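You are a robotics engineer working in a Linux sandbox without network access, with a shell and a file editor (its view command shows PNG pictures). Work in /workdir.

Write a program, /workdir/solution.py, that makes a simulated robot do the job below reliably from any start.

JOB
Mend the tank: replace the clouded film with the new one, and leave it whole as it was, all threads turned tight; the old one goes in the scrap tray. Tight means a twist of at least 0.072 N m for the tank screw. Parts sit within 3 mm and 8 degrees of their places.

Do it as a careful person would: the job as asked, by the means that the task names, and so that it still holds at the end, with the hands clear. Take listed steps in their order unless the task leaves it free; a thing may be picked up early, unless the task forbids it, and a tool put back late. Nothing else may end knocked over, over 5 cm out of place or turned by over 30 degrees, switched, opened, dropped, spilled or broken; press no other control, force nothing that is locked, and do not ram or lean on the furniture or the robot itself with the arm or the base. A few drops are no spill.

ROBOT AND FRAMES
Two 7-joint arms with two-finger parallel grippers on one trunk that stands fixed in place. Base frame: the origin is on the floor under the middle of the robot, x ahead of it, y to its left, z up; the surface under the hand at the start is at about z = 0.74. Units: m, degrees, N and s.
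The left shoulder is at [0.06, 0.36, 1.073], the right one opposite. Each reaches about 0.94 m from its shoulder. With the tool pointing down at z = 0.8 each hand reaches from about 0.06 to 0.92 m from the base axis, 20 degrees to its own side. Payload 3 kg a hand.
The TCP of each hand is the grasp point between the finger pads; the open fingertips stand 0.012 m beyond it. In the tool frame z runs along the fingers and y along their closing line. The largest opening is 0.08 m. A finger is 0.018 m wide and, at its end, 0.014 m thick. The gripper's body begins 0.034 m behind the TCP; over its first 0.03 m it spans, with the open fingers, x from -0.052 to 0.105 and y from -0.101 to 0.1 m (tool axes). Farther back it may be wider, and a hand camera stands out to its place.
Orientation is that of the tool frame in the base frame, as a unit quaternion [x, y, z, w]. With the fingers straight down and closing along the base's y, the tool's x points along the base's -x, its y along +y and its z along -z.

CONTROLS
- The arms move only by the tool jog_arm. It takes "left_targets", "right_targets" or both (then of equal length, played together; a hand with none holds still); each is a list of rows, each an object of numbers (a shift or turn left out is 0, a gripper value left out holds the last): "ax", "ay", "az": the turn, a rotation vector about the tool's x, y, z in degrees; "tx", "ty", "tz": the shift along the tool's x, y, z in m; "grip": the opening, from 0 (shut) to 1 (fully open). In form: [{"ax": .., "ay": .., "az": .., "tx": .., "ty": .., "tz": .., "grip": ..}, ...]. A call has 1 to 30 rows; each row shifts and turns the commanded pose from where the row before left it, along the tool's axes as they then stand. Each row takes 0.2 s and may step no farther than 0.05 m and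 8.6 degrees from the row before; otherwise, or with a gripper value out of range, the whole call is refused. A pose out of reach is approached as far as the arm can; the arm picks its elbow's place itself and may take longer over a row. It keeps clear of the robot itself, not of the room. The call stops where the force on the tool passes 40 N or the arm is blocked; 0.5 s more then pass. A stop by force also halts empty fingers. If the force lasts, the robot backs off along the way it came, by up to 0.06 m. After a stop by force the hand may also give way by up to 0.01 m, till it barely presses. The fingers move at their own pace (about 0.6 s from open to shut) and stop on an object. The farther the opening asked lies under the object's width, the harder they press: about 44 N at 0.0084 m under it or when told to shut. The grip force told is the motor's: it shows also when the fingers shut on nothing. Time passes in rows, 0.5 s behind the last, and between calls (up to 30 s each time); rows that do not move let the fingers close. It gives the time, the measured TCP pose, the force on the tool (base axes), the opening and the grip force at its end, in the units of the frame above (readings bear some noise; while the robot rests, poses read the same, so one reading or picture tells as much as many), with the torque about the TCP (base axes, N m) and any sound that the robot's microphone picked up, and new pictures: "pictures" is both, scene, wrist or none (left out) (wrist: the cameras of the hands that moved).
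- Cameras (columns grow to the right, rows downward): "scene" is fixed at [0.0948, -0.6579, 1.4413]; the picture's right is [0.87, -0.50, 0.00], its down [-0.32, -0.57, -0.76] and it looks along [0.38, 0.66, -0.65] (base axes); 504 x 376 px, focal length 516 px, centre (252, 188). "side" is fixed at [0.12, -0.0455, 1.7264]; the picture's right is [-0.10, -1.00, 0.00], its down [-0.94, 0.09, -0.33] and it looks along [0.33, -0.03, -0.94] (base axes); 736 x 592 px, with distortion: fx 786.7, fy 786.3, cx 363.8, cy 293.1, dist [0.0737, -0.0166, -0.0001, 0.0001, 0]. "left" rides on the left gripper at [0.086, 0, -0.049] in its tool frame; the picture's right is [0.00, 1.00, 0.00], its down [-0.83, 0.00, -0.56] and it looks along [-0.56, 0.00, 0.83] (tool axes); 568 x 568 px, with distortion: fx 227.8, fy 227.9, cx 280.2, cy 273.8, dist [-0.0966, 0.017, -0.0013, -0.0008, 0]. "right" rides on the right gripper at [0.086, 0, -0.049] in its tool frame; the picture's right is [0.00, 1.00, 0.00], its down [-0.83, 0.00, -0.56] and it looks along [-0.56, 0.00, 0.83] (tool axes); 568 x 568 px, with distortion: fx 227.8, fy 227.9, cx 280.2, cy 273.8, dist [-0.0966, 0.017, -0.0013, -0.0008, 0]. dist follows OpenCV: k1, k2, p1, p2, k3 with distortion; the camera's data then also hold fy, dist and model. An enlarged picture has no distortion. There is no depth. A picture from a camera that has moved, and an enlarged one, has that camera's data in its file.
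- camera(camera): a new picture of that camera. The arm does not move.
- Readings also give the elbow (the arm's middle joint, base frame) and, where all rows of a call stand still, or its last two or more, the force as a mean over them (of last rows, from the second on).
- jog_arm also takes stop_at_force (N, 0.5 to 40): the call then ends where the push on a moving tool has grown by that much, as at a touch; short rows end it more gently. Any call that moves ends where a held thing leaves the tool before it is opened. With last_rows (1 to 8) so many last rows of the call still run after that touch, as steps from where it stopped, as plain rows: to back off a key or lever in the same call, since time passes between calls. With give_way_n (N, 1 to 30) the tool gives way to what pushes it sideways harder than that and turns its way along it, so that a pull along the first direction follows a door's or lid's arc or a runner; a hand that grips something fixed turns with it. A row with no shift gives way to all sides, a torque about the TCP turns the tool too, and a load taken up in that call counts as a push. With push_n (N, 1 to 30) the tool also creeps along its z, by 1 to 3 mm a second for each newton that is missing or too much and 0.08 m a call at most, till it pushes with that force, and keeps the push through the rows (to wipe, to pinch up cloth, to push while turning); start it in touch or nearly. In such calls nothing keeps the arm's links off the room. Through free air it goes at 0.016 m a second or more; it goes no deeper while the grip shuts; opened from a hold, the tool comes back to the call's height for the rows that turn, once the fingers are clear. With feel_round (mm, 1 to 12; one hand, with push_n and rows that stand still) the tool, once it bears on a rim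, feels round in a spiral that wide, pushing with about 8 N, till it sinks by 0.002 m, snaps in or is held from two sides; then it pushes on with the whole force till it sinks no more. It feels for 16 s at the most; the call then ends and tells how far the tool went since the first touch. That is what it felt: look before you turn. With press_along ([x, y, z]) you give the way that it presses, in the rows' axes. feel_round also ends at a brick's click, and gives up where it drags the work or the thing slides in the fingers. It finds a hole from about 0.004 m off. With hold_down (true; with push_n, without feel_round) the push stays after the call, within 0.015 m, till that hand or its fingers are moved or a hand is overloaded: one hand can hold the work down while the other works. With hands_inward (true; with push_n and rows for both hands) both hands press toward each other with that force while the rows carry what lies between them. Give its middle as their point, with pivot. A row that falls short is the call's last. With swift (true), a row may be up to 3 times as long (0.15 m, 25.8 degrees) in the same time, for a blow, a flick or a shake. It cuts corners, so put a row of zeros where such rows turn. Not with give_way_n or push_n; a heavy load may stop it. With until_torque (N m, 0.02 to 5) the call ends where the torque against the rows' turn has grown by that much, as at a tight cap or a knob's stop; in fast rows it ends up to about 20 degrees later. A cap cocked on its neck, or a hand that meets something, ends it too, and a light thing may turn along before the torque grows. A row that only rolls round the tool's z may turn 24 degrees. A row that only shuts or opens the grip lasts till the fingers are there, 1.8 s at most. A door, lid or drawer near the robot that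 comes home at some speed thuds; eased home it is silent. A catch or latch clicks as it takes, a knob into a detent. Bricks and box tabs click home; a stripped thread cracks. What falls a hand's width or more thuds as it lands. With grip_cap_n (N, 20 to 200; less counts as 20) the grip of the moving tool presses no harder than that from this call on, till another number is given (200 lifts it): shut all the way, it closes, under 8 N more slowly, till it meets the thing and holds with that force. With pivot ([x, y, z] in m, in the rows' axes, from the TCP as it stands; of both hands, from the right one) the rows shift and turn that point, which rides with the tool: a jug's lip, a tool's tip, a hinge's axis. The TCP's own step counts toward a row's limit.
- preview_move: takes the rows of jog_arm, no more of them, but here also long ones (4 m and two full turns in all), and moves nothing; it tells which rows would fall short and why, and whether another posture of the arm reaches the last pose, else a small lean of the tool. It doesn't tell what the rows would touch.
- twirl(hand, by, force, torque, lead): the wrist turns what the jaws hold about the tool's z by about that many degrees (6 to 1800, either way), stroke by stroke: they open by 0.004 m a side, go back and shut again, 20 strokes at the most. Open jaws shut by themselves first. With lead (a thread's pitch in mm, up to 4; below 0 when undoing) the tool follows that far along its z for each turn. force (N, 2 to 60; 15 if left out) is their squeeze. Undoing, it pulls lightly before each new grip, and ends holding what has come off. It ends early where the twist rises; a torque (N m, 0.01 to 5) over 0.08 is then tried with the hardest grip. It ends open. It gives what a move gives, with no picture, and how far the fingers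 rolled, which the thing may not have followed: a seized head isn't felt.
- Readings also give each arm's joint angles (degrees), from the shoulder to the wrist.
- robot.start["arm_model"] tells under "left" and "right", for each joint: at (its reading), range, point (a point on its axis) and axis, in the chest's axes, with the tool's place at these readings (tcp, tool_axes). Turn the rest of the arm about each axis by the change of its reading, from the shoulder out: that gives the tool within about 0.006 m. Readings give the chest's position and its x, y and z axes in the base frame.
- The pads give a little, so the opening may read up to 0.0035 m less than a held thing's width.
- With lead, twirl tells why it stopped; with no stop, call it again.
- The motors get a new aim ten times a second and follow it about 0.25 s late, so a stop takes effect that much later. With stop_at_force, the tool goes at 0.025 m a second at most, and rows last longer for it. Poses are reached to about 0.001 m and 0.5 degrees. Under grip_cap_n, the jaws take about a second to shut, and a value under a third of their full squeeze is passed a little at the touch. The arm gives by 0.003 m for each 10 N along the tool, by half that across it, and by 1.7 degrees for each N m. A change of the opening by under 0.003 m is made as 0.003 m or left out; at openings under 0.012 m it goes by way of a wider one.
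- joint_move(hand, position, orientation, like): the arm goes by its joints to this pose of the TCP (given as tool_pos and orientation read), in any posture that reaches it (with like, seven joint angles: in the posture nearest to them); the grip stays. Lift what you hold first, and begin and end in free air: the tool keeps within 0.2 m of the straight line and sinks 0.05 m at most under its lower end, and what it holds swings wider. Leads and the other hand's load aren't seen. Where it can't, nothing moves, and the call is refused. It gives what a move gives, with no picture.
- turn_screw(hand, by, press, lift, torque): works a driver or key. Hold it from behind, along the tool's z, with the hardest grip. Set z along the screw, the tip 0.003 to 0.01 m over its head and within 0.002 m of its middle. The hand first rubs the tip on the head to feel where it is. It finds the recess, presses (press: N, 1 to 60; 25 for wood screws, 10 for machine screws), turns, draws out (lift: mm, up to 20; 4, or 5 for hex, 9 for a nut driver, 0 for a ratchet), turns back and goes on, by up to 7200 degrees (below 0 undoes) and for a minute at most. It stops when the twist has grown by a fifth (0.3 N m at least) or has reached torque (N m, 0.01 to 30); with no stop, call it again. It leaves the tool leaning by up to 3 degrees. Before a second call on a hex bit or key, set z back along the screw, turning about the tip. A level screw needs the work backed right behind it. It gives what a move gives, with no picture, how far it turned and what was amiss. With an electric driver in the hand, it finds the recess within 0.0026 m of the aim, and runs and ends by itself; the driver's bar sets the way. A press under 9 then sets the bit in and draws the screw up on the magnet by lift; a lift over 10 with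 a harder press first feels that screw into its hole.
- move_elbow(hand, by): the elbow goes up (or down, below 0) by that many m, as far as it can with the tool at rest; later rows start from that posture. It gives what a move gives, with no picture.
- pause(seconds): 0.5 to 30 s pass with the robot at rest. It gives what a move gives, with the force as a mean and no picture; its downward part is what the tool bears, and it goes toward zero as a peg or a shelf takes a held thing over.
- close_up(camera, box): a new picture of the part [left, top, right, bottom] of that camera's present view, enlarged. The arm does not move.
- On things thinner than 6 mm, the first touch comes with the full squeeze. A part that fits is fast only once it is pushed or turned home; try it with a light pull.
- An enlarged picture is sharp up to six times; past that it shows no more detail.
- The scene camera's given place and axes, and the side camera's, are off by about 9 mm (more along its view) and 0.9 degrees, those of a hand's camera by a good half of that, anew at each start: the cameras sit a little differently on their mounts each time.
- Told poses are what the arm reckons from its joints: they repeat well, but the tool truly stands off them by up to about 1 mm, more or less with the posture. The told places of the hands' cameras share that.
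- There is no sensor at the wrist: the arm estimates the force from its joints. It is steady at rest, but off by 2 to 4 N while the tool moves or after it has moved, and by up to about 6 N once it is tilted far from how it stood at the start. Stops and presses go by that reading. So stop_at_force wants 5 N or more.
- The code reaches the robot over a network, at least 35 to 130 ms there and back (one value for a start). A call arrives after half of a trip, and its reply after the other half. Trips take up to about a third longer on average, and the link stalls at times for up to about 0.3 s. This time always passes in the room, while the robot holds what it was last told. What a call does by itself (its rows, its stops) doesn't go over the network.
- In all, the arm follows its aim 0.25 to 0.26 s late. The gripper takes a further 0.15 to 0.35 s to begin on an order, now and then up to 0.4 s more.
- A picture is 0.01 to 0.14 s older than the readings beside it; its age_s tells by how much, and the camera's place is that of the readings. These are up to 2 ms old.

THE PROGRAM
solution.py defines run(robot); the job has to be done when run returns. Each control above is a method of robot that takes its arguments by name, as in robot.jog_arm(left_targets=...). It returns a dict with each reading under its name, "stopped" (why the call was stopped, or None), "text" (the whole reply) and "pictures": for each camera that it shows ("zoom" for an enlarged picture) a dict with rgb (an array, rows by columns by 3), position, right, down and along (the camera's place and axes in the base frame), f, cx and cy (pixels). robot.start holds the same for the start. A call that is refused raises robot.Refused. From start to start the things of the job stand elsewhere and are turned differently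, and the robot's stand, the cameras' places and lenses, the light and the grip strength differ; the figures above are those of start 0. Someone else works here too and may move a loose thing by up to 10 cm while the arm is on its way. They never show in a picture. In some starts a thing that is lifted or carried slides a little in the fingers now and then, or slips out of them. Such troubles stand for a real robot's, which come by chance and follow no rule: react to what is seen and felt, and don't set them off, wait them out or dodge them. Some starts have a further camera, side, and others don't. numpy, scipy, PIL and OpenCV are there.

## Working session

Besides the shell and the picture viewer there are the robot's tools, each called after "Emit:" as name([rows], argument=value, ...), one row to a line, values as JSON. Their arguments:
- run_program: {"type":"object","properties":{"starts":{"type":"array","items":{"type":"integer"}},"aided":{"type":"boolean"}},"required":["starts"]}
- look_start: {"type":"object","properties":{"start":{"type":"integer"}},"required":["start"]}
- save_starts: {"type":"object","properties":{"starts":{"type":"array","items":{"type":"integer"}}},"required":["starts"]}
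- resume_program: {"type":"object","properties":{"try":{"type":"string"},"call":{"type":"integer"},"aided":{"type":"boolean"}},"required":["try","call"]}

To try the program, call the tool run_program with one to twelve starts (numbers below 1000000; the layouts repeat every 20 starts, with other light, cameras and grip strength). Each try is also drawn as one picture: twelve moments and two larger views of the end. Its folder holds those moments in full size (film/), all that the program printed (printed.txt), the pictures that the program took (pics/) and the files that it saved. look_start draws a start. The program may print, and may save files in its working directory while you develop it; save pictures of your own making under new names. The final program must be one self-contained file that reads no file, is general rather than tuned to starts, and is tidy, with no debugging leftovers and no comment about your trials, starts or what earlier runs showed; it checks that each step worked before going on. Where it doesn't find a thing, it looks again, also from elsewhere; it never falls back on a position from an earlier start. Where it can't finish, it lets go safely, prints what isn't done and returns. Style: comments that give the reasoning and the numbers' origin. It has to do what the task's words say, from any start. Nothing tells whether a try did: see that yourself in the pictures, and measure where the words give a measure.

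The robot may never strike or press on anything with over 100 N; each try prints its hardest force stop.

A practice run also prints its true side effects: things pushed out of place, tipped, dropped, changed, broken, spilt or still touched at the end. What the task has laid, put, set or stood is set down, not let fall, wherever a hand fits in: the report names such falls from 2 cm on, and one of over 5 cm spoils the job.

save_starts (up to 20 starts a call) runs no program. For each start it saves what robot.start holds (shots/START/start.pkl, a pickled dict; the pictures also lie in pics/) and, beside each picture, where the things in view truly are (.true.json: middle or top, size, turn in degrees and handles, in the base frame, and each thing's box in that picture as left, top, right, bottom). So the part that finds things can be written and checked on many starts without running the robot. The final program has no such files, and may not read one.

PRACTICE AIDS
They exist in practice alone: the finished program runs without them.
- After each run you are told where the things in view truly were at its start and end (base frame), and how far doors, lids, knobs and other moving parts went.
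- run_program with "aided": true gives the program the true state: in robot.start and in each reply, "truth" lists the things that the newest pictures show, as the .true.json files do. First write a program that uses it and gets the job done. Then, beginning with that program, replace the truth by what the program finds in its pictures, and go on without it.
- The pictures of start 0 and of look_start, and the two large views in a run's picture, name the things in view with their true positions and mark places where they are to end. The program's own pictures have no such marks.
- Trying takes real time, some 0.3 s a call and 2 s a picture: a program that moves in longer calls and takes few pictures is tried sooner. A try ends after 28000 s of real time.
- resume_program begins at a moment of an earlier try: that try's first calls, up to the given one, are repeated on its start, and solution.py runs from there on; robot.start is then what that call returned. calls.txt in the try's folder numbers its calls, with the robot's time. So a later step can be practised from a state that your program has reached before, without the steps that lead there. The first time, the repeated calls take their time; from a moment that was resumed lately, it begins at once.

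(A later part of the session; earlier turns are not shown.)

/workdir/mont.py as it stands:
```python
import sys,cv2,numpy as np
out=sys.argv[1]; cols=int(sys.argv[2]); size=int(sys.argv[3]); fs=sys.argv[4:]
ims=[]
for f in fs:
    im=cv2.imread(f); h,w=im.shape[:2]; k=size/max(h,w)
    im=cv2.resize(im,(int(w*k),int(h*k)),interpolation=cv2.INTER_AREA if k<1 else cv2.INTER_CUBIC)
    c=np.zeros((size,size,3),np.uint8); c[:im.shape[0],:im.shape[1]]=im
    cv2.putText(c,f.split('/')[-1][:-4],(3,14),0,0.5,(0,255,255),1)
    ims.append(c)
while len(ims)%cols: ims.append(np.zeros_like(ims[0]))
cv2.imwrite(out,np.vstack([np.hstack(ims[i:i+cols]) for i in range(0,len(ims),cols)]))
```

View /workdir/runs/016_start20/film.png

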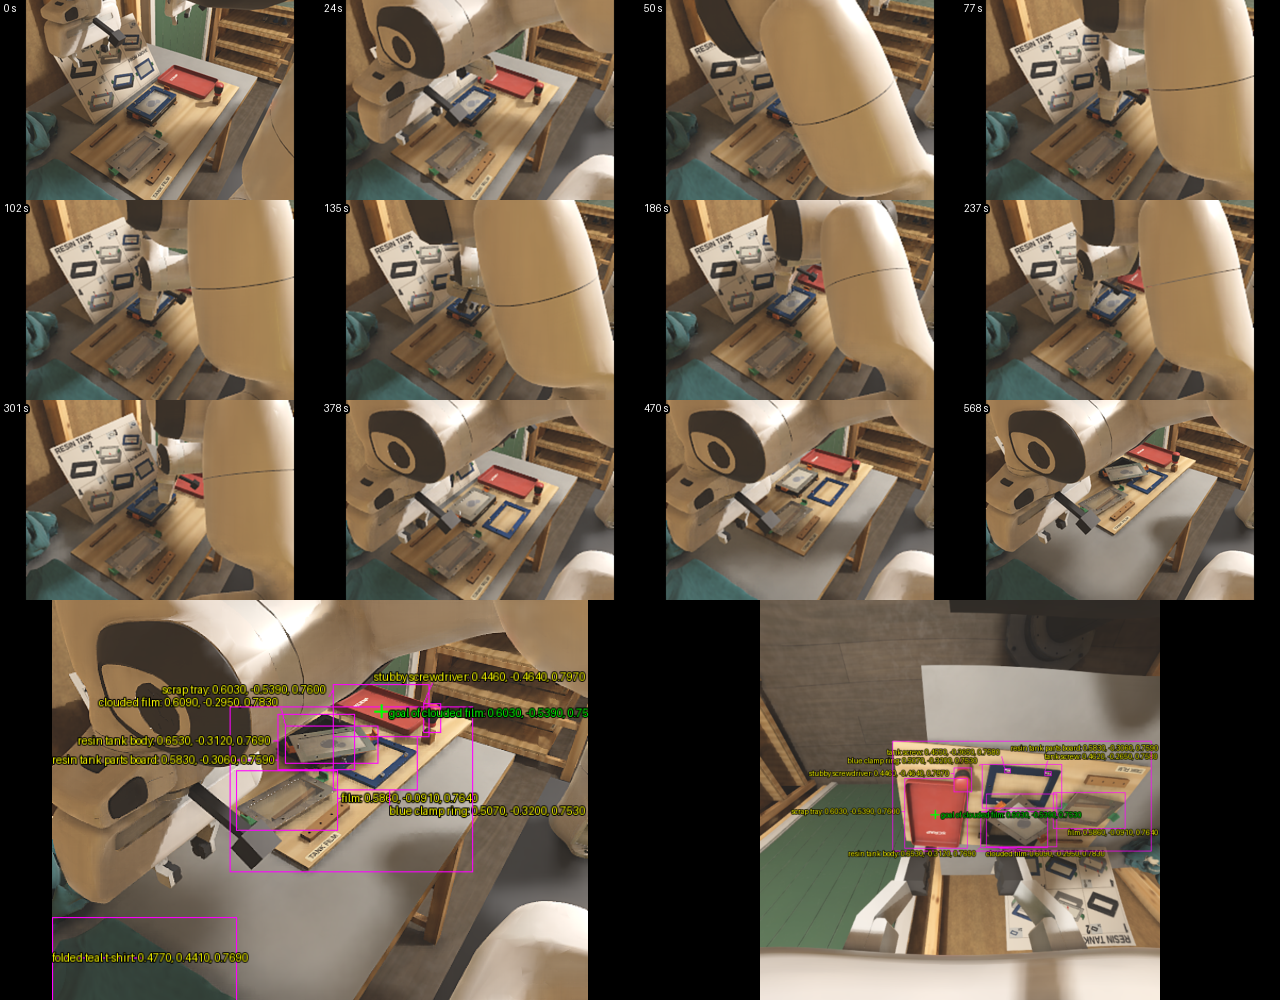

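```bash
cd /workdir; for s in $(seq 20 31); do echo "== $s"; grep -h CAL runs/016_start$s/log.txt | sed -E "s/ +/ /g"; done; ./L 016_start20 0 42 200| grep -v truth
```

```text
== 20
[23 34] CAL right 5 mount [ 2.52 -2.67 -2.25 -0.01 -0.58 0.63] ring [527.74 -87.21 792.57 0.06 0.05 89.13] spread 4.49
[42 62] CAL left 6 mount [ 2.51 4.57 15.79 -0.74 -0. 0.01] ring [530.61 -75.01 785.73 0.18 -0.04 89.57] spread 0.21
== 21
[23 34] CAL right 6 mount [ 0.29 -1.77 -2.02 -0.06 0.15 0.04] ring [629.35 26.84 787.21 -0.02 0.01 90.01] spread 0.17
[42 64] CAL left 6 mount [-1.32 -2.05 0.5 -0.14 -0.02 -0.02] ring [629.98 25.29 785.99 -0.02 -0.11 89.71] spread 0.17
== 22
[24 39] CAL right 6 mount [-2.71 2.23 0.1 -0.18 0.37 -0.54] ring [529.38 124.09 786.35 -0.17 -0.03 90.08] spread 0.21
[44 70] CAL left 6 mount [ 3.37 5.14 -0.13 0.34 -0.08 0.34] ring [528.97 125.11 786.7 0.15 -0.09 89.74] spread 0.16
== 23
[23 36] CAL right 6 mount [ 2.1 4.29 7.21 -0.14 0.22 0.13] ring [528.89 -76.49 787.2 -0.08 0.01 89.84] spread 0.18
[42 66] CAL left 6 mount [-3.76 5.14 9.22 -0.14 0.2 0.48] ring [529.4 -75.32 785.98 0.03 -0.09 89.57] spread 0.19
== 24
[23 34] CAL right 6 mount [ 6.45 3.75 -0.7 -0.67 0.15 0.49] ring [578.59 -24. 788.49 0.05 -0.02 89.57] spread 0.31
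[44 66] CAL left 6 mount [ 2.43 3.77 -2.49 -0.26 -0.12 -0.24] ring [579.44 -24.31 786.08 0.12 -0.12 89.72] spread 0.17
== 25
[24 38] CAL right 6 mount [ 0.37 -3.93 -0.08 -0.57 0.11 0.53] ring [528.54 26.25 787.2 -0.13 -0.12 90.03] spread 0.19
[43 66] CAL left 6 mount [ 0.42 -1.71 -0.22 -0.01 -0.27 -0.13] ring [529.13 25.27 786.33 0.13 -0.18 89.66] spread 0.20
== 26
[23 36] CAL right 6 mount [-2.09 -0.34 -3.5 -0.32 -0.32 0.25] ring [529.95 -75.82 786.65 -0.1 -0.05 89.95] spread 0.20
[42 64] CAL left 6 mount [-1.87 3.1 -6.32 0.03 0.54 0.12] ring [530.07 -75.34 785.99 0.05 -0.18 89.63] spread 0.20
== 27
[25 39] CAL right 6 mount [-0.75 5.19 7.8 -0.44 -0.21 -0.55] ring [531. 125.99 786.63 -0.12 -0.08 90.3 ] spread 0.21
[44 69] CAL left 6 mount [-1.36 -1.15 -9.78 -0.6 0.44 0.48] ring [530.56 125.2 785.79 0.07 -0.01 89.91] spread 0.16
== 28
[24 39] CAL right 6 mount [ 2.97 -0.28 13.28 0.2 -0.04 -0.22] ring [630.88 26.2 787.09 -0.05 -0.03 90.06] spread 0.22
[43 70] CAL left 6 mount [ 1.23 2.67 -11.76 0.53 0.39 0.2 ] ring [630.43 24.36 785.99 -0.08 -0.05 90.07] spread 0.24
== 29
[23 37] CAL right 6 mount [ 4.84 2.4 -5.34 -0.38 0.16 -0.01] ring [628.72 123.92 786.92 0.08 0.08 89.94] spread 0.18
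[43 70] CAL left 6 mount [-1.15 0.79 2.47 0.54 -0.02 -0.3 ] ring [629.45 123.47 786.06 0.07 -0.09 89.67] spread 0.18
== 30
[23 37] CAL right 6 mount [ 4.56 -6.42 0.51 -0.3 0.1 0.09] ring [530.56 124.05 787.15 -0.16 -0.08 90.34] spread 0.16
[42 66] CAL left 6 mount [ 1.44 2. 9.66 -0. -0.01 0.26] ring [530.03 124.55 786.25 0.09 -0.26 89.78] spread 0.15
== 31
[25 38] CAL right 6 mount [ -3.69 0.27 -11.83 0.23 0.28 -0.36] ring [528.86 74.57 786.99 -0.16 -0.1 90.08] spread 0.20
[44 69] CAL left 6 mount [-3.14 -0.08 -2.01 -0.03 -0.12 -0.06] ring [529.42 74.81 786.3 -0.06 -0.13 89.75] spread 0.19
[0 0] STEP find the tank
[1 2] r 8 at [379.3 -399.8 1049.8] yaw -0 err [-0.7 0.2 -0.2 0. -0.11 -0.11] F [0.5 -0.3 -0.6] M [-0.1 -0.07 -0.14] open 79.9/0 J7 -4.6 
[2 4] l 7 at [419.7 299.8 1060.3] yaw 0 err [-0.3 -0.2 0.3 0. 0. 0.11] F [-0.9 0.6 -0.2] M [-0.08 -0.29 -0.06] open 79.9/0 J7 10.1 
[5 9] l 4 at [379.9 304.7 1050.2] yaw 0 err [-0.1 -0.3 0.2 0. 0. 0.] F [-0.6 0.5 -0.1] M [-0.03 -0.2 0.07] open 79.9/0 J7 10.3 
[6 12] r 9 at [516.3 -94.7 925.6] yaw -20 err [-0.7 0.3 -0.4 -0.04 -0.23 0.08] F [0.2 0. 3.] M [-0.02 -0.04 -0.02] open 79.9/0 J7 54.0 
[8 13] fit clamp_ring share 0.52 pose [533.36 -113.54 791.85] head 89.87 tilt 0.15 moved [-18.54 -16.36 5.85 -0.06 -0.14 -0.13]
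[9 17] r 11 at [516.3 -94.7 925.9] yaw 60 err [-0.7 0.3 -0.1 -0.26 -0.02 0.1] F [1.5 -0.3 0.8] M [0.03 0.03 -0.13] open 79.9/0 J7 -24.7 
[11 18] fit clamp_ring share 0.96 pose [528.69 -70.88 792.06] head 89.89 tilt 0.16 moved [24.12 -11.69 6.06 0.15 0.07 -0.11]
[12 21] r 9 at [516.6 -95.1 925.6] yaw 130 err [-0.4 -0.1 -0.4 -0.06 0.15 0.31] F [0.4 -1.5 0.9] M [0.04 -0.01 -0.05] open 79.9/0 J7 -93.7 
[14 22] fit clamp_ring share 0.90 pose [527.85 -74.9 792.08] head 89.92 tilt 0.14 moved [20.1 -10.85 6.08 -0.01 0.14 -0.08]
[15 24] r 8 at [516.5 -51.8 918.9] yaw 90 err [-0.5 -0.06 -0.25 0.1 0.15 -0.11] F [-0.8 -1. 0.8] M [0.15 -0.13 -0.16] open 79.9/0 J7 -35.1 
[17 25] fit clamp_ring share 0.75 pose [527.8 -88.28 791.45] head 89.84 tilt 0.76 moved [6.72 -10.8 5.45 0.71 -0.28 -0.16]
[18 30] r 15 at [516. -142.8 917.5] yaw -0 err [-1. 0.08 -0.06 0.04 0.06 -0.34] F [1.1 1. 0.8] M [-0.21 0.27 -0.04] open 79.9/0 J7 -4.3 
[20 31] fit clamp_ring share 0.68 pose [531.76 -90.28 793.42] head 89.79 tilt 0.47 moved [4.72 -14.76 7.42 0.44 0.16 -0.21]
[21 33] r 4 at [480.8 -94.9 921.9] yaw -0 err [0.03 0.1 0.67 -0.07 -0.29 -0.36] F [-0.1 0. 0.4] M [-0.04 0. -0.22] open 79.9/0 J7 54.1 
[23 34] fit clamp_ring share 0.67 pose [531.08 -87.89 791.72] head 90.03 tilt 0.38 moved [7.11 -14.08 5.72 -0.21 -0.31 0.03]
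[23 34] CAL right 5 mount [2.52 -2.67 -2.25 -0.01 -0.58 0.63] ring [527.74 -87.21 792.57 0.06 0.05 89.13] spread 4.49
[24 37] r 13 at [380.8 -487.2 1050.2] yaw 0 err [0.8 0.01 0.2 0.23 0. 0.] F [-0.9 -0.2 0.5] M [-0.19 -0.26 0.1] open 79.9/0 J7 -13.3 
[25 40] l 11 at [526.4 -87.5 932.3] yaw 20 err [-1.34 -0.29 -0.27 0.21 0.15 -0.19] F [-0.4 0.5 0.2] M [-0.23 -0.15 0.2] open 79.9/0 J7 70.4 
[27 41] fit clamp_ring share 0.81 pose [517.51 -82.47 794.89] head 89.58 tilt 0.79 moved [4.59 10.3 2.31 0.75 0.26 0.45]
[28 45] l 11 at [527.4 -87.2 932.3] yaw -60 err [-0.34 0.01 -0.27 0.04 -0.16 -0.1] F [0.2 0.5 -0.4] M [0.1 0.07 0.17] open 79.9/0 J7 -4.5 
[30 46] fit clamp_ring share 0.90 pose [520.79 -63.45 795.56] head 89.56 tilt 1.20 moved [23.66 7.31 2.99 0.69 -0.98 0.44]
[31 49] l 9 at [527.8 -87.2 932.8] yaw -130 err [0.06 0.01 0.23 -0.05 0.1 -0.2] F [-0.1 1.3 0.4] M [-0.23 -0.2 0.16] open 79.9/0 J7 -69.9 
[33 50] fit clamp_ring share 1.00 pose [538.4 -61.78 795.58] head 89.51 tilt 0.79 moved [25.59 -10.28 3.01 -0.35 -0.71 0.39]
[34 52] l 8 at [527. -131. 924.9] yaw -90 err [-0.74 -0.52 -0.82 -0.02 0.02 0.41] F [0.1 0.8 -0.5] M [-0.28 -0.06 0.28] open 79.9/0 J7 -26.1 
[36 54] fit clamp_ring share 0.91 pose [528.12 -63.64 799.61] head 89.56 tilt 0.77 moved [23.58 -0.02 7.04 0.09 -0.76 0.44]
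[37 58] l 15 at [527.5 -38.7 924.4] yaw 0 err [-0.24 0.63 0.27 -0.15 0.27 0.19] F [0.2 0.4 0.3] M [-0.09 -0.09 -0.02] open 79.9/0 J7 26.0 
[39 59] fit clamp_ring share 0.89 pose [515.37 -74.08 795.7] head 89.36 tilt 0.81 moved [12.94 12.56 3.13 0.79 -0.2 0.23]
[40 60] l 4 at [492.1 -86.9 927.5] yaw 0 err [0.6 0.31 -0.3 0.33 -0.06 0.16] F [-0.3 1. -1.] M [-0.16 -0.2 0.13] open 79.9/0 J7 67.3 
[42 62] fit clamp_ring share 0.81 pose [513.55 -77.31 790.87] head 89.63 tilt 0.65 moved [9.68 14.34 -1.7 0.64 -0.12 0.5]
[42 62] CAL left 6 mount [2.51 4.57 15.79 -0.74 -0. 0.01] ring [530.61 -75.01 785.73 0.18 -0.04 89.57] spread 0.21
[42 62] STEP undo the screws
```

```bash
cd /workdir; for s in $(seq 21 31); do echo "== $s"; grep -hE "HELD|LANDED|PRINT|SITS" runs/016_start$s/log.txt | grep -v Stopped | grep -v "hands may" | sed -E "s/ +/ /g; s/\[ /[/g; s/ \]/]/g" | cut -c1-100 | awk '!/clamp ring/ || /PRINT/'; done | head -190
```

```text
== 21
[155 404] HELD clouded film [-0.02 0.39 0.02 0.01 0.35 0.08]
[158 410] HELD clouded film [-0.88 -1.69 -0.37 -0.12 0.2 0.07]
[162 415] LANDED clouded film True [-0.86 -0.09 1.15 -0.07 0.13 0.07]
[191 457] HELD new film [-0.07 -0.21 -0.76 -0.24 -0.47 -0.27]
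[194 463] HELD new film [0.57 0.15 -0.36 0.16 -0.23 -0.02]
[198 468] LANDED new film True [0.24 -0.64 0.09 -0.13 0.21 0.02]
[202 471] SITS [0.1 -0.54 -0.31 0.23 0.2 0.05]
[233 506] SITS [-0. 0.11 0.21 -0.05 0.05 0.15]
== 22
[156 416] HELD clouded film [0.4 0.36 0.48 0.06 0.1 -0.03]
[159 421] HELD clouded film [-0.03 0.36 -10.25 -0.22 5.82 -0.08]
[163 427] LANDED clouded film True [-0.77 -0.2 0.79 -0.17 0.25 0.08]
[192 467] HELD new film [0.54 1.22 0.64 0.56 -0.66 -0.35]
[195 473] HELD new film [-0.5 -0. 0.09 -0.14 0.1 0.14]
[199 478] LANDED new film True [0.4 -0.42 -0.13 0.37 -0.02 0.12]
[203 482] SITS [0.55 -0.3 -0.16 0.25 0.1 -0.17]
[227 511] SITS [0.19 -0.05 -0.13 -0.06 0.04 -0.12]
== 23
[153 403] HELD clouded film [-0.56 -0.27 -7.21 -0.21 4.67 -0.96]
[158 410] PRINT the clouded film is not seen in the hand; looking again
[194 455] HELD clouded film [0.58 -0.35 -0. 0.31 -0.03 -0.81]
[197 458] HELD clouded film [0.31 -0.1 -0.15 -0.22 0.07 0.18]
[201 463] LANDED clouded film True [0.14 -0.49 0.89 0.13 0.08 -0.31]
[228 501] PRINT the new film slipped or was held back; looking again
[232 504] SITS [184.54 35.64 -20.82 -0.09 0.16 -87.24]
[246 523] HELD new film [1.01 1.81 -8.16 0.08 -2.05 -0.58]
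[247 526] PRINT the new film slipped or was held back; looking again
[256 538] SITS [111.5 -44.06 -8.03 3.07 8.46 39.87]
[270 559] HELD new film [0.52 1.31 -1.48 0.1 -0.83 -0.44]
[273 563] HELD new film [-0.66 0.3 -0.7 -0.01 -0.06 -0.11]
[277 568] LANDED new film True [0.12 -0.33 0.63 0.12 0.48 -0.07]
[281 571] SITS [0.26 -0.48 -0.79 0.2 0.17 -0.02]
[306 601] SITS [-0.23 -0.53 -0.05 0.02 -0.04 -0.1]
== 24
[156 401] HELD clouded film [-0.62 0.52 -1.16 0.15 1.06 -0.2]
[159 406] HELD clouded film [1.12 -2.42 1. -0.52 0.03 0.07]
[163 411] LANDED clouded film True [-0.53 -0.17 1.13 -0.1 -0.05 -0.17]
[194 453] HELD new film [-0.47 1.19 -0.12 -0.44 -0.47 -0.32]
[198 460] HELD new film [1.11 0.39 -0.12 0.22 -0.03 0.11]
[202 464] LANDED new film True [-0.23 0.62 -0.25 0.06 0.11 -0.28]
[206 468] SITS [0.05 -0.08 -0.61 0.25 0.09 -0.32]
[230 496] SITS [-0.13 -0.42 0.33 -0.1 0. 0.04]
== 25
[155 412] HELD clouded film [-1.37 -0.55 -8.01 0.08 4.58 -0.56]
[160 419] PRINT the clouded film is not seen in the hand; looking again
[182 447] PRINT the fingers missed the clouded film; looking again
[203 472] PRINT the fingers missed the clouded film; looking again
[224 498] PRINT the fingers missed the clouded film; looking again
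[245 524] PRINT the fingers missed the clouded film; looking again
[266 550] PRINT the fingers missed the clouded film; looking again
== 26
[153 399] HELD clouded film [0.91 0.13 0.49 -0.04 0.02 0.3]
[156 404] HELD clouded film [1.29 1.81 0.2 -0.6 0.11 0.13]
[160 409] LANDED clouded film True [-1.14 0.47 0.92 -0.14 0.26 -0.07]
[189 444] HELD new film [-0.56 0.45 -1.21 -0.29 -0.58 -0.39]
[192 448] HELD new film [-0.44 0.28 -0.16 -0.02 -0.05 -0.05]
[196 453] LANDED new film True [0.59 -0.08 0.39 -0.11 0.25 -0.06]
[200 457] SITS [0.71 -0.07 -0.12 -0.22 -0.01 0.11]
[224 485] SITS [-0.62 -0.29 0.35 -0.19 0.03 -0.4]
[246 558] PRINT the fingers lost the screw; trying again
== 27
[156 408] HELD clouded film [-0.72 -0.75 -8.44 0.08 5.2 0.5]
[161 415] PRINT the clouded film is not seen in the hand; looking again
[191 451] HELD clouded film [0.12 0.39 -0.67 -0.26 0.34 0.64]
[194 454] HELD clouded film [0.01 0.29 0.02 -0.05 0.04 0.04]
[198 459] LANDED clouded film True [-0.4 -0.5 0.79 -0.18 0.22 0.13]
[227 496] HELD new film [-0.09 -0.21 -0.35 0.3 -0.35 -0.03]
[230 502] HELD new film [0.04 -0.77 -1.2 -0.06 -0.65 -0.01]
[234 506] LANDED new film False [0.45 -0.28 11.72 -0.09 1.08 0.09]
[237 508] HELD new film [0.33 -0.09 0.8 -0.1 0.58 -0.06]
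[242 513] LANDED new film False [-0.57 -0.88 11.8 -0.07 1.13 0.04]
[245 515] HELD new film [-0.32 -0.05 0.05 0.2 0.08 0.01]
[249 519] LANDED new film False [-0.15 1.65 10.61 -0.05 0.36 0.13]
[252 522] HELD new film [0.18 0.32 -0.01 -0.07 -0. 0.]
[256 526] LANDED new film False [0.22 -0.31 10.74 0.24 0.42 0.02]
[259 528] HELD new film [-0. -0.37 0.2 -0.05 0.05 -0.01]
[263 532] LANDED new film False [-0.07 0.82 10.25 0.39 0.06 0.03]
[266 534] HELD new film [-0.12 0.17 0.06 0.01 0.04 0.03]
[270 538] LANDED new film False [-1.47 0.5 10.14 0.36 0.08 0.01]
[271 540] PRINT the new film does not go down; looking again
[281 553] SITS [-0.44 1.06 11.28 -0.23 -0.36 0.37]
[301 588] PRINT the tank body is nowhere in sight; looking again
[305 592] SITS [-0.99 0.49 11.39 -0.71 0.23 -0.21]
[322 623] PRINT the tank body is nowhere in sight; looking again
[326 627] SITS [-0.55 0.14 11.27 -0.31 0.02 -0.16]
[343 652] PRINT the tank body is nowhere in sight; looking again
[347 655] SITS [-0.7 0.52 11.83 -0.73 0.29 -0.23]
[366 682] PRINT the tank body is nowhere in sight; looking again
[370 686] SITS [-0.72 0.45 11.62 -0.73 0.35 -0.29]
[389 713] PRINT the tank body is nowhere in sight; looking again
[393 716] SITS [-0.86 0.56 11.68 -0.74 0.31 -0.24]
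== 28
[156 426] HELD clouded film [-0.15 -0.64 -0.07 0.17 0.1 0.31]
[159 432] HELD clouded film [-2.32 -0.58 -0.28 -0.05 0.14 -0.03]
[163 437] LANDED clouded film True [-0.12 0.47 1.16 0.1 0.01 0.26]
[192 477] HELD new film [-0.29 -0.54 -0.62 -0.16 -0.39 0.03]
[195 483] HELD new film [0.99 -0.07 -0.49 0.05 -0.16 0.1]
[199 487] LANDED new film True [-0.19 -0.1 0.9 0.07 0.2 0.04]
[203 491] SITS [-0.25 0.17 -0.33 0.15 0.29 -0.21]
[227 521] SITS [0.57 0.17 0.45 -0.09 0.21 -0.03]
== 29
[155 419] HELD clouded film [-0.3 0.21 -1.75 0.38 1.33 -0.17]
[158 425] HELD clouded film [2.13 1.38 0.48 -0.46 -0.19 0.03]
[162 430] LANDED clouded film True [0.2 -0.57 0.9 -0.12 0.04 0.07]
[193 474] HELD new film [0.72 1.25 -1.13 -0.17 -0.26 -0.38]
[196 481] HELD new film [-1.14 -0.23 -0.38 -0.04 -0.5 0.13]
[200 486] LANDED new film True [-0.53 0.2 -0.03 0.14 0.09 -0.02]
[204 489] SITS [-0.48 0.04 -0.12 0.25 0.16 -0.01]
[228 517] SITS [0.33 0.5 0.26 -0.01 0.05 0.03]
== 30
[157 427] HELD clouded film [-1.19 -0.31 -8.99 0.14 5.49 0.41]
[158 428] PRINT the clouded film slipped or was held back; looking again
[182 457] HELD clouded film [-1.32 -0.86 -9.17 -0.08 5.52 0.12]
[183 461] PRINT the clouded film slipped or was held back; looking again
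[214 497] HELD clouded film [-2.66 0.5 -13.57 0.17 7.51 0.2]
[217 500] HELD clouded film [-0.54 0.33 -9.01 -0.23 5.27 -0.13]
[221 506] LANDED clouded film True [-0.42 0.39 0.65 -0.21 0.28 0.13]
[250 545] HELD new film [0.26 0.33 -1.71 0.44 -0.69 -0.24]
[253 551] HELD new film [-0.5 -2.2 -1.97 -1.14 -0.67 0.02]
[257 555] LANDED new film False [-0.11 -0.46 11.78 0.2 1.58 0.11]
[260 557] HELD new film [-0.09 0.27 1.36 0.06 0.76 -0.09]
[264 561] LANDED new film False [-0.74 0.15 10.37 0.57 0.71 -0.33]
[267 564] HELD new film [0.38 -0.37 0.52 0.04 0.04 0.07]
[271 568] LANDED new film False [0.3 1.73 10.27 0.06 0.48 0.16]
[274 570] HELD new film [-0.11 0.14 -0.22 -0.01 -0.08 -0.01]
[278 574] LANDED new film False [-0.43 -0.94 10.53 0.12 0.8 0.13]
[281 576] HELD new film [-0.23 0.14 -0. -0.02 0.03 -0.]
[285 580] LANDED new film False [0.79 -0.1 11.15 0.03 1.02 0.18]
[288 583] HELD new film [-0.04 -0.1 0.22 0.03 0.01 0.]
[293 588] LANDED new film False [-1.57 -0.72 11.21 -0.18 1.04 0.12]
[294 589] PRINT the new film does not go down; looking again
[313 614] SITS [-3.82 -2.08 8.02 13.94 0.04 0.19]
[327 636] HELD new film [0.64 0.42 -1.88 0.08 -0.6 -0.35]
[330 643] HELD new film [-0.95 -0.41 -4.24 4.07 -0.04 0.67]
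[334 647] LANDED new film True [-0.2 -0.04 1.56 0. 0.16 -0.39]
[343 660] SITS [-0.23 -1.68 0.64 14.06 -0.1 -0.38]
[362 695] PRINT the tank body is nowhere in sight; looking again
[366 700] SITS [-0.16 -2.32 1.07 14.11 -0.16 -0.3]
[385 728] PRINT the tank body is nowhere in sight; looking again
[389 732] SITS [-0.04 -2.65 1.09 14.1 -0.18 -0.29]
[416 774] PRINT the tank body is nowhere in sight; looking again
[420 778] SITS [-0.33 -2.57 1.01 14.15 -0.14 -0.32]
[439 806] PRINT the tank body is nowhere in sight; looking again
[443 811] SITS [-0.15 -2.35 1.16 14.04 -0.11 -0.31]
== 31
[154 411] PRINT the clouded film slipped or was held back; looking again
[178 440] HELD clouded film [-0.09 0.63 -1.46 -0.03 1.01 -0.13]
[181 445] HELD clouded film [1.75 -0.44 0.23 -0.18 -0.15 -0.08]
[185 450] LANDED clouded film True [-0.35 -0.24 1.25 -0.05 0.04 -0.11]
[214 490] HELD new film [0.46 0.8 -0.29 0.17 -0.34 -0.21]
[217 496] HELD new film [-0.59 0.62 -0.67 -0.06 -0.23 -0.01]
[221 500] LANDED new film True [-0.04 0.78 -0.42 0.3 0.2 -0.13]
[225 504] SITS [0.16 0.56 -0.32 0.16 0.17 -0.1]
[249 532] SITS [0.28 -0.23 0.15 -0.11 0.04 0.01]
```

```bash
cd /workdir; ./L 016_start27 203 243 300 | sed -E 's/\(tanksc[^)]*\),?//g; s/\{stopped.{0,200}/STOP/'; ls runs/016_start27/fit_2[0-4]*
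```

```text
[203 465] r 8 at [502.2 -102.9 970.5] yaw -0 err [-0.06 0.46 0.5 -0.11 0.11 -0.11] F [1.2 1.9 -1.8] M [-0.2 0.18 -0.04] open 39.5/0 J7 30.0 
[207 468] fit scrap_tray share 1.00 pose [502.12 -103.52 770.74] head 0.59 tilt 0.21 moved [0.12 0.48 -0.26 -0.16 -0.14 0.59]
[208 471] r 8 at [379.5 -274.9 1050.] yaw -0 err [-0.5 0.18 0. 0.11 -0.11 -0.11] F [1.3 1.9 -1.9] M [-0.16 0.1 -0.06] open 39.5/0 J7 25.8 
[208 471] STEP fit the new film
[209 473] l 8 at [480.8 344.1 970.3] yaw -0 err [-0.08 -0.82 0.3 -0.11 0. -0.34] F [0.2 0.4 0.] M [-0.01 0.02 -0.02] open 29.7/0 J7 9.0 
[213 475] fit new_film share 0.98 pose [457.53 323.12 759.28] head -179.27 tilt 4.06 moved [-2.02 0.52 -0.72 -0.32 -4.05 -0.12]
[213 475] GRIPS [(-89, np.float64(0.01)), (91, np.float64(1.01)), (-89, np.float64(1.25)), (91, np.float64(2.24))]
[214 477] l 1 at [480.6 344.2 970.2] yaw -0 err [-0.26 -0.47 0.11 -0.08 0. -0.13] F [-0.5 0.2 0.2] M [0.02 -0.06 -0.04] open 11.5/0 J7 9.0 
[215 482] l 25 at [531. 228.4 818.3] yaw -180 err [-0.1 -0.52 0.48 0. 0.11 -0.34] F [-0.8 0.9 0.9] M [-0.1 -0.2 0.13] open 11.5/0 J7 -175.5 
[217 483] fit tank_body share 0.98 pose [531.15 127.54 778.31] head 89.80 tilt 2.33 moved [2.63 -0.26 3.49 -0.02 -2.33 -0.08]
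[218 484] l 1 at [530.9 228.1 818.4] yaw -180 err [-0.17 -0.66 0.44 0. 0.08 -0.24] F [-0.8 1.1 0.5] M [-0.14 -0.19 0.14] open 11.5/0 J7 -175.3 
[219 488] l 14 at [354.8 321.1 807.2] yaw -90 err [-0.06 -0.63 0.61 -0.14 -0. -0.23] F [-0.9 0.8 0.9] M [0.05 -0.08 0.06] open 11.5/0 J7 -85.5 
[221 489] fit new_film share 0.98 pose [457.22 322.63 759.13] head -179.23 tilt 3.83 moved [0.3 0.49 -0.17 0.32 0.22 0.04]
[222 490] l 1 at [354.9 322.1 795.4] yaw -89 err [-0.5 0.85 0.4 -0.06 -0.02 0.12] F [-1.1 0.3 0.6] M [0.19 -0.26 0.16] open 11.5/0 J7 -96.9 
[223 492] l 4 {stop_at_force: 8} at [354.6 320.6 780.8] yaw -89 err [0.13 -0.64 -0.23 -0.06 -0.02 0.04] F [-1.5 0.5 0.8] M [0.03 -0.11 0.1] open 11.5/0 J7 -106.1 
[224 493] l 1 at [354.6 320.8 780.8] yaw -89 err [0.13 -0.44 -0.23 -0.06 -0.02 0.04] F [-1.2 0.5 0.9] M [-0.01 -0.08 0.09] open 3.5/26 J7 -106.0 
[225 495] l 11 at [353.5 321.1 824.4] yaw -89 err [-0.97 -0.14 0.62 0.02 0.23 0.04] F [-2.1 1.1 -2.2] M [-0.17 -0.24 -0.24] open 3.5/26 J7 -75.7 
[227 496] truth [(film,[0.457,0.323,0.807],-179.0,4)]
[227 496] fit new_film share 0.89 pose [456.73 322.67 801.73] head -179.22 tilt 4.41 moved [-0.58 -0.1 -0.32 0.3 -0.35 -0.03]
[227 496] HELD new film [-0.09 -0.21 -0.35 0.3 -0.35 -0.03]
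[228 501] l 16 at [530.7 231. 811.] yaw -180 err [-0.47 -0.72 0.29 -0.11 -0.16 0.05] F [-1.1 0.8 1.] M [-0.17 -0.08 -0.03] open 3.5/26 J7 -175.4 
[230 502] truth [(film,[0.531,0.127,0.8],90.0,1),(resint,[0.53,0.123,0.769],-90.0,0)]
[230 502] fit new_film share 0.90 pose [531.5 127.07 795.18] head 89.96 tilt 0.70 moved [0.28 -0.68 -1.31 -0.06 -0.77 0.11]
[230 502] HELD new film [0.04 -0.77 -1.2 -0.06 -0.65 -0.01]
[231 503] l 1 at [530.5 231.3 810.8] yaw -180 err [0.09 -0.56 0.07 0.32 0.12 0.27] F [-1.8 0.9 -0.5] M [-0.17 -0.22 0.03] open 3.5/26 J7 -175.8 
[231 503] AIM new film [-0.47 -0.56 14.18 0.12 -0.32 0.27]
[232 505] l 8 {stop_at_force: 8} at [531.4 231.5 805.9] yaw -180 err [0.99 -0.36 10.36 -0.03 -0.11 0.16] F [-1.7 0.8 0.1] M [-0.04 -0.22 0.] open 3.5/27 J7 -177.8 STOP
[234 506] truth [(film,[0.531,0.128,0.798],90.0,1)]
[234 506] fit new_film share 0.93 pose [531.43 128. 793.03] head 89.88 tilt 1.08 moved [0.81 1.03 1.81 0.02 1.05 -0.07]
[234 506] LANDED new film False [0.45 -0.28 11.72 -0.09 1.08 0.09]
[235 507] l 2 at [528.8 231.8 810.4] yaw -180 err [-1.61 -0.06 -0.33 0.09 0. -0.3] F [-0.9 0.6 -1.5] M [0.08 -0.11 -0.18] open 3.5/26 J7 -177.4 
[237 508] truth [(film,[0.529,0.128,0.802],90.0,1)]
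[237 508] fit new_film share 0.89 pose [529.09 127.84 796.41] head 89.44 tilt 0.50 moved [0.33 -0.09 0.9 -0.1 0.58 -0.06]
[237 508] HELD new film [0.33 -0.09 0.8 -0.1 0.58 -0.06]
[238 509] l 1 at [528.9 231.8 810.1] yaw -180 err [-1.34 0.42 -0.88 -0.03 0.36 -0.36] F [-0.9 0.6 -1.4] M [0.08 -0.09 -0.16] open 3.5/26 J7 -176.8 
[239 510] l 1 at [530.1 231. 811.5] yaw -180 err [-0.14 -0.38 0.52 -0.15 -0.21 0.1] F [-1.9 1.4 -1.2] M [-0.01 -0.22 -0.21] open 3.5/26 J7 -176.4 
[239 510] AIM new film [-0.41 -0.1 15.48 -0.21 0.15 0.1]
[240 512] l 8 {stop_at_force: 8} at [531. 231.1 806.] yaw -180 err [0.76 -0.28 10.21 -0.38 -0.21 0.1] F [-0.9 1.2 1.] M [0.06 -0.14 0.] open 3.5/26 J7 -177.1 STOP
[242 513] truth [(film,[0.532,0.127,0.798],90.0,1)]
[242 513] fit new_film share 0.90 pose [532.03 126.97 793.11] head 89.84 tilt 1.13 moved [-0.21 0.11 1.41 0.14 0.76 -0.06]
[242 513] LANDED new film False [-0.57 -0.88 11.8 -0.07 1.13 0.04]
[243 514] l 2 at [529.7 231.4 810.6] yaw -180 err [-0.54 0.02 -0.38 0.42 -0.09 0.1] F [-0.6 -0.2 -1.6] M [0.26 -0.23 -0.09] open 3.5/26 J7 -175.2 
runs/016_start27/fit_202_clouded_film.jpg
runs/016_start27/fit_207_scrap_tray.jpg
runs/016_start27/fit_213_new_film.jpg
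runs/016_start27/fit_217_tank_body.jpg
runs/016_start27/fit_221_new_film.jpg
runs/016_start27/fit_227_new_film.jpg
runs/016_start27/fit_230_new_film.jpg
runs/016_start27/fit_234_new_film.jpg
runs/016_start27/fit_237_new_film.jpg
runs/016_start27/fit_242_new_film.jpg
runs/016_start27/fit_245_new_film.jpg
runs/016_start27/fit_249_new_film.jpg
```

```bash
cd /workdir; for s in $(seq 21 31); do grep -h "fit tank_body" runs/016_start$s/log.txt | head -2| sed -E "s/ +/ /g; s/^/$s /"; done; python mont.py v/a.png 3 530 runs/016_start27/fit_217_tank_body.jpg $(ls runs/016_start30/fit*body.jpg | head -1) $(ls runs/016_start21/fit*body.jpg | head -1) $(ls runs/016_start22/fit*body.jpg | head -1) $(ls runs/016_start28/fit*body.jpg | head -1) runs/016_start27/fit_234_new_film.jpg
```

```text
21 [181 442] fit tank_body share 0.95 pose [629.31 28.39 775.55] head 89.69 tilt 0.22 moved [ 1.3 0.26 0.5 0.14 0.17 -0.22]
22 [182 453] fit tank_body share 1.00 pose [527.72 125.57 776.17] head 89.73 tilt 0.24 moved [ 0.67 1.01 0.62 0.24 -0. -0.27]
23 [220 489] fit tank_body share 0.99 pose [528.2 -71.84 779.13] head 89.39 tilt 2.33 moved [ 2.59 1.11 4.07 -0.11 -2.33 -0.58]
23 [236 510] fit tank_body share 0.99 pose [527.93 -72.14 779.16] head 89.40 tilt 2.39 moved [-0.3 0.27 0.03 -0.09 -2.39 0. ]
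24 [184 438] fit tank_body share 1.00 pose [578.52 -21.45 775.83] head 89.69 tilt 0.15 moved [ 0.76 0.63 0.67 0.1 -0.11 -0.18]
26 [179 432] fit tank_body share 0.97 pose [528.55 -76.2 774.95] head 89.58 tilt 0.17 moved [-0.56 1.38 0.38 0.15 -0.07 -0.24]
27 [217 483] fit tank_body share 0.98 pose [531.15 127.54 778.31] head 89.80 tilt 2.33 moved [ 2.63 -0.26 3.49 -0.02 -2.33 -0.08]
27 [285 561] fit tank_body share 0.48 pose [528.01 123.89 779.4 ] head 89.85 tilt 1.33 moved [-3.66 3.13 1.08 -1.32 0.13 0.06]
28 [182 463] fit tank_body share 0.95 pose [632.31 26.4 775.96] head 90.48 tilt 0.09 moved [-0.37 -1.04 1.13 0.06 0.07 0.23]
29 [183 459] fit tank_body share 1.00 pose [628.53 122.36 775.47] head 89.54 tilt 0.14 moved [-0.52 0.4 0.6 0.1 0.1 -0.26]
30 [240 531] fit tank_body share 0.99 pose [531.24 125.57 779.13] head 89.60 tilt 2.45 moved [ 0.26 -0.71 3.92 -0.04 -2.45 -0.21]
30 [317 622] fit tank_body share 0.70 pose [533.85 123.33 787.54] head 89.85 tilt 2.75 moved [-2.22 -2.63 8.41 2.75 0.05 0.24]
31 [204 476] fit tank_body share 1.00 pose [528.69 75.63 775.49] head 89.53 tilt 0.01 moved [-0.17 -0.03 0.24 -0.01 -0. -0.38]
```

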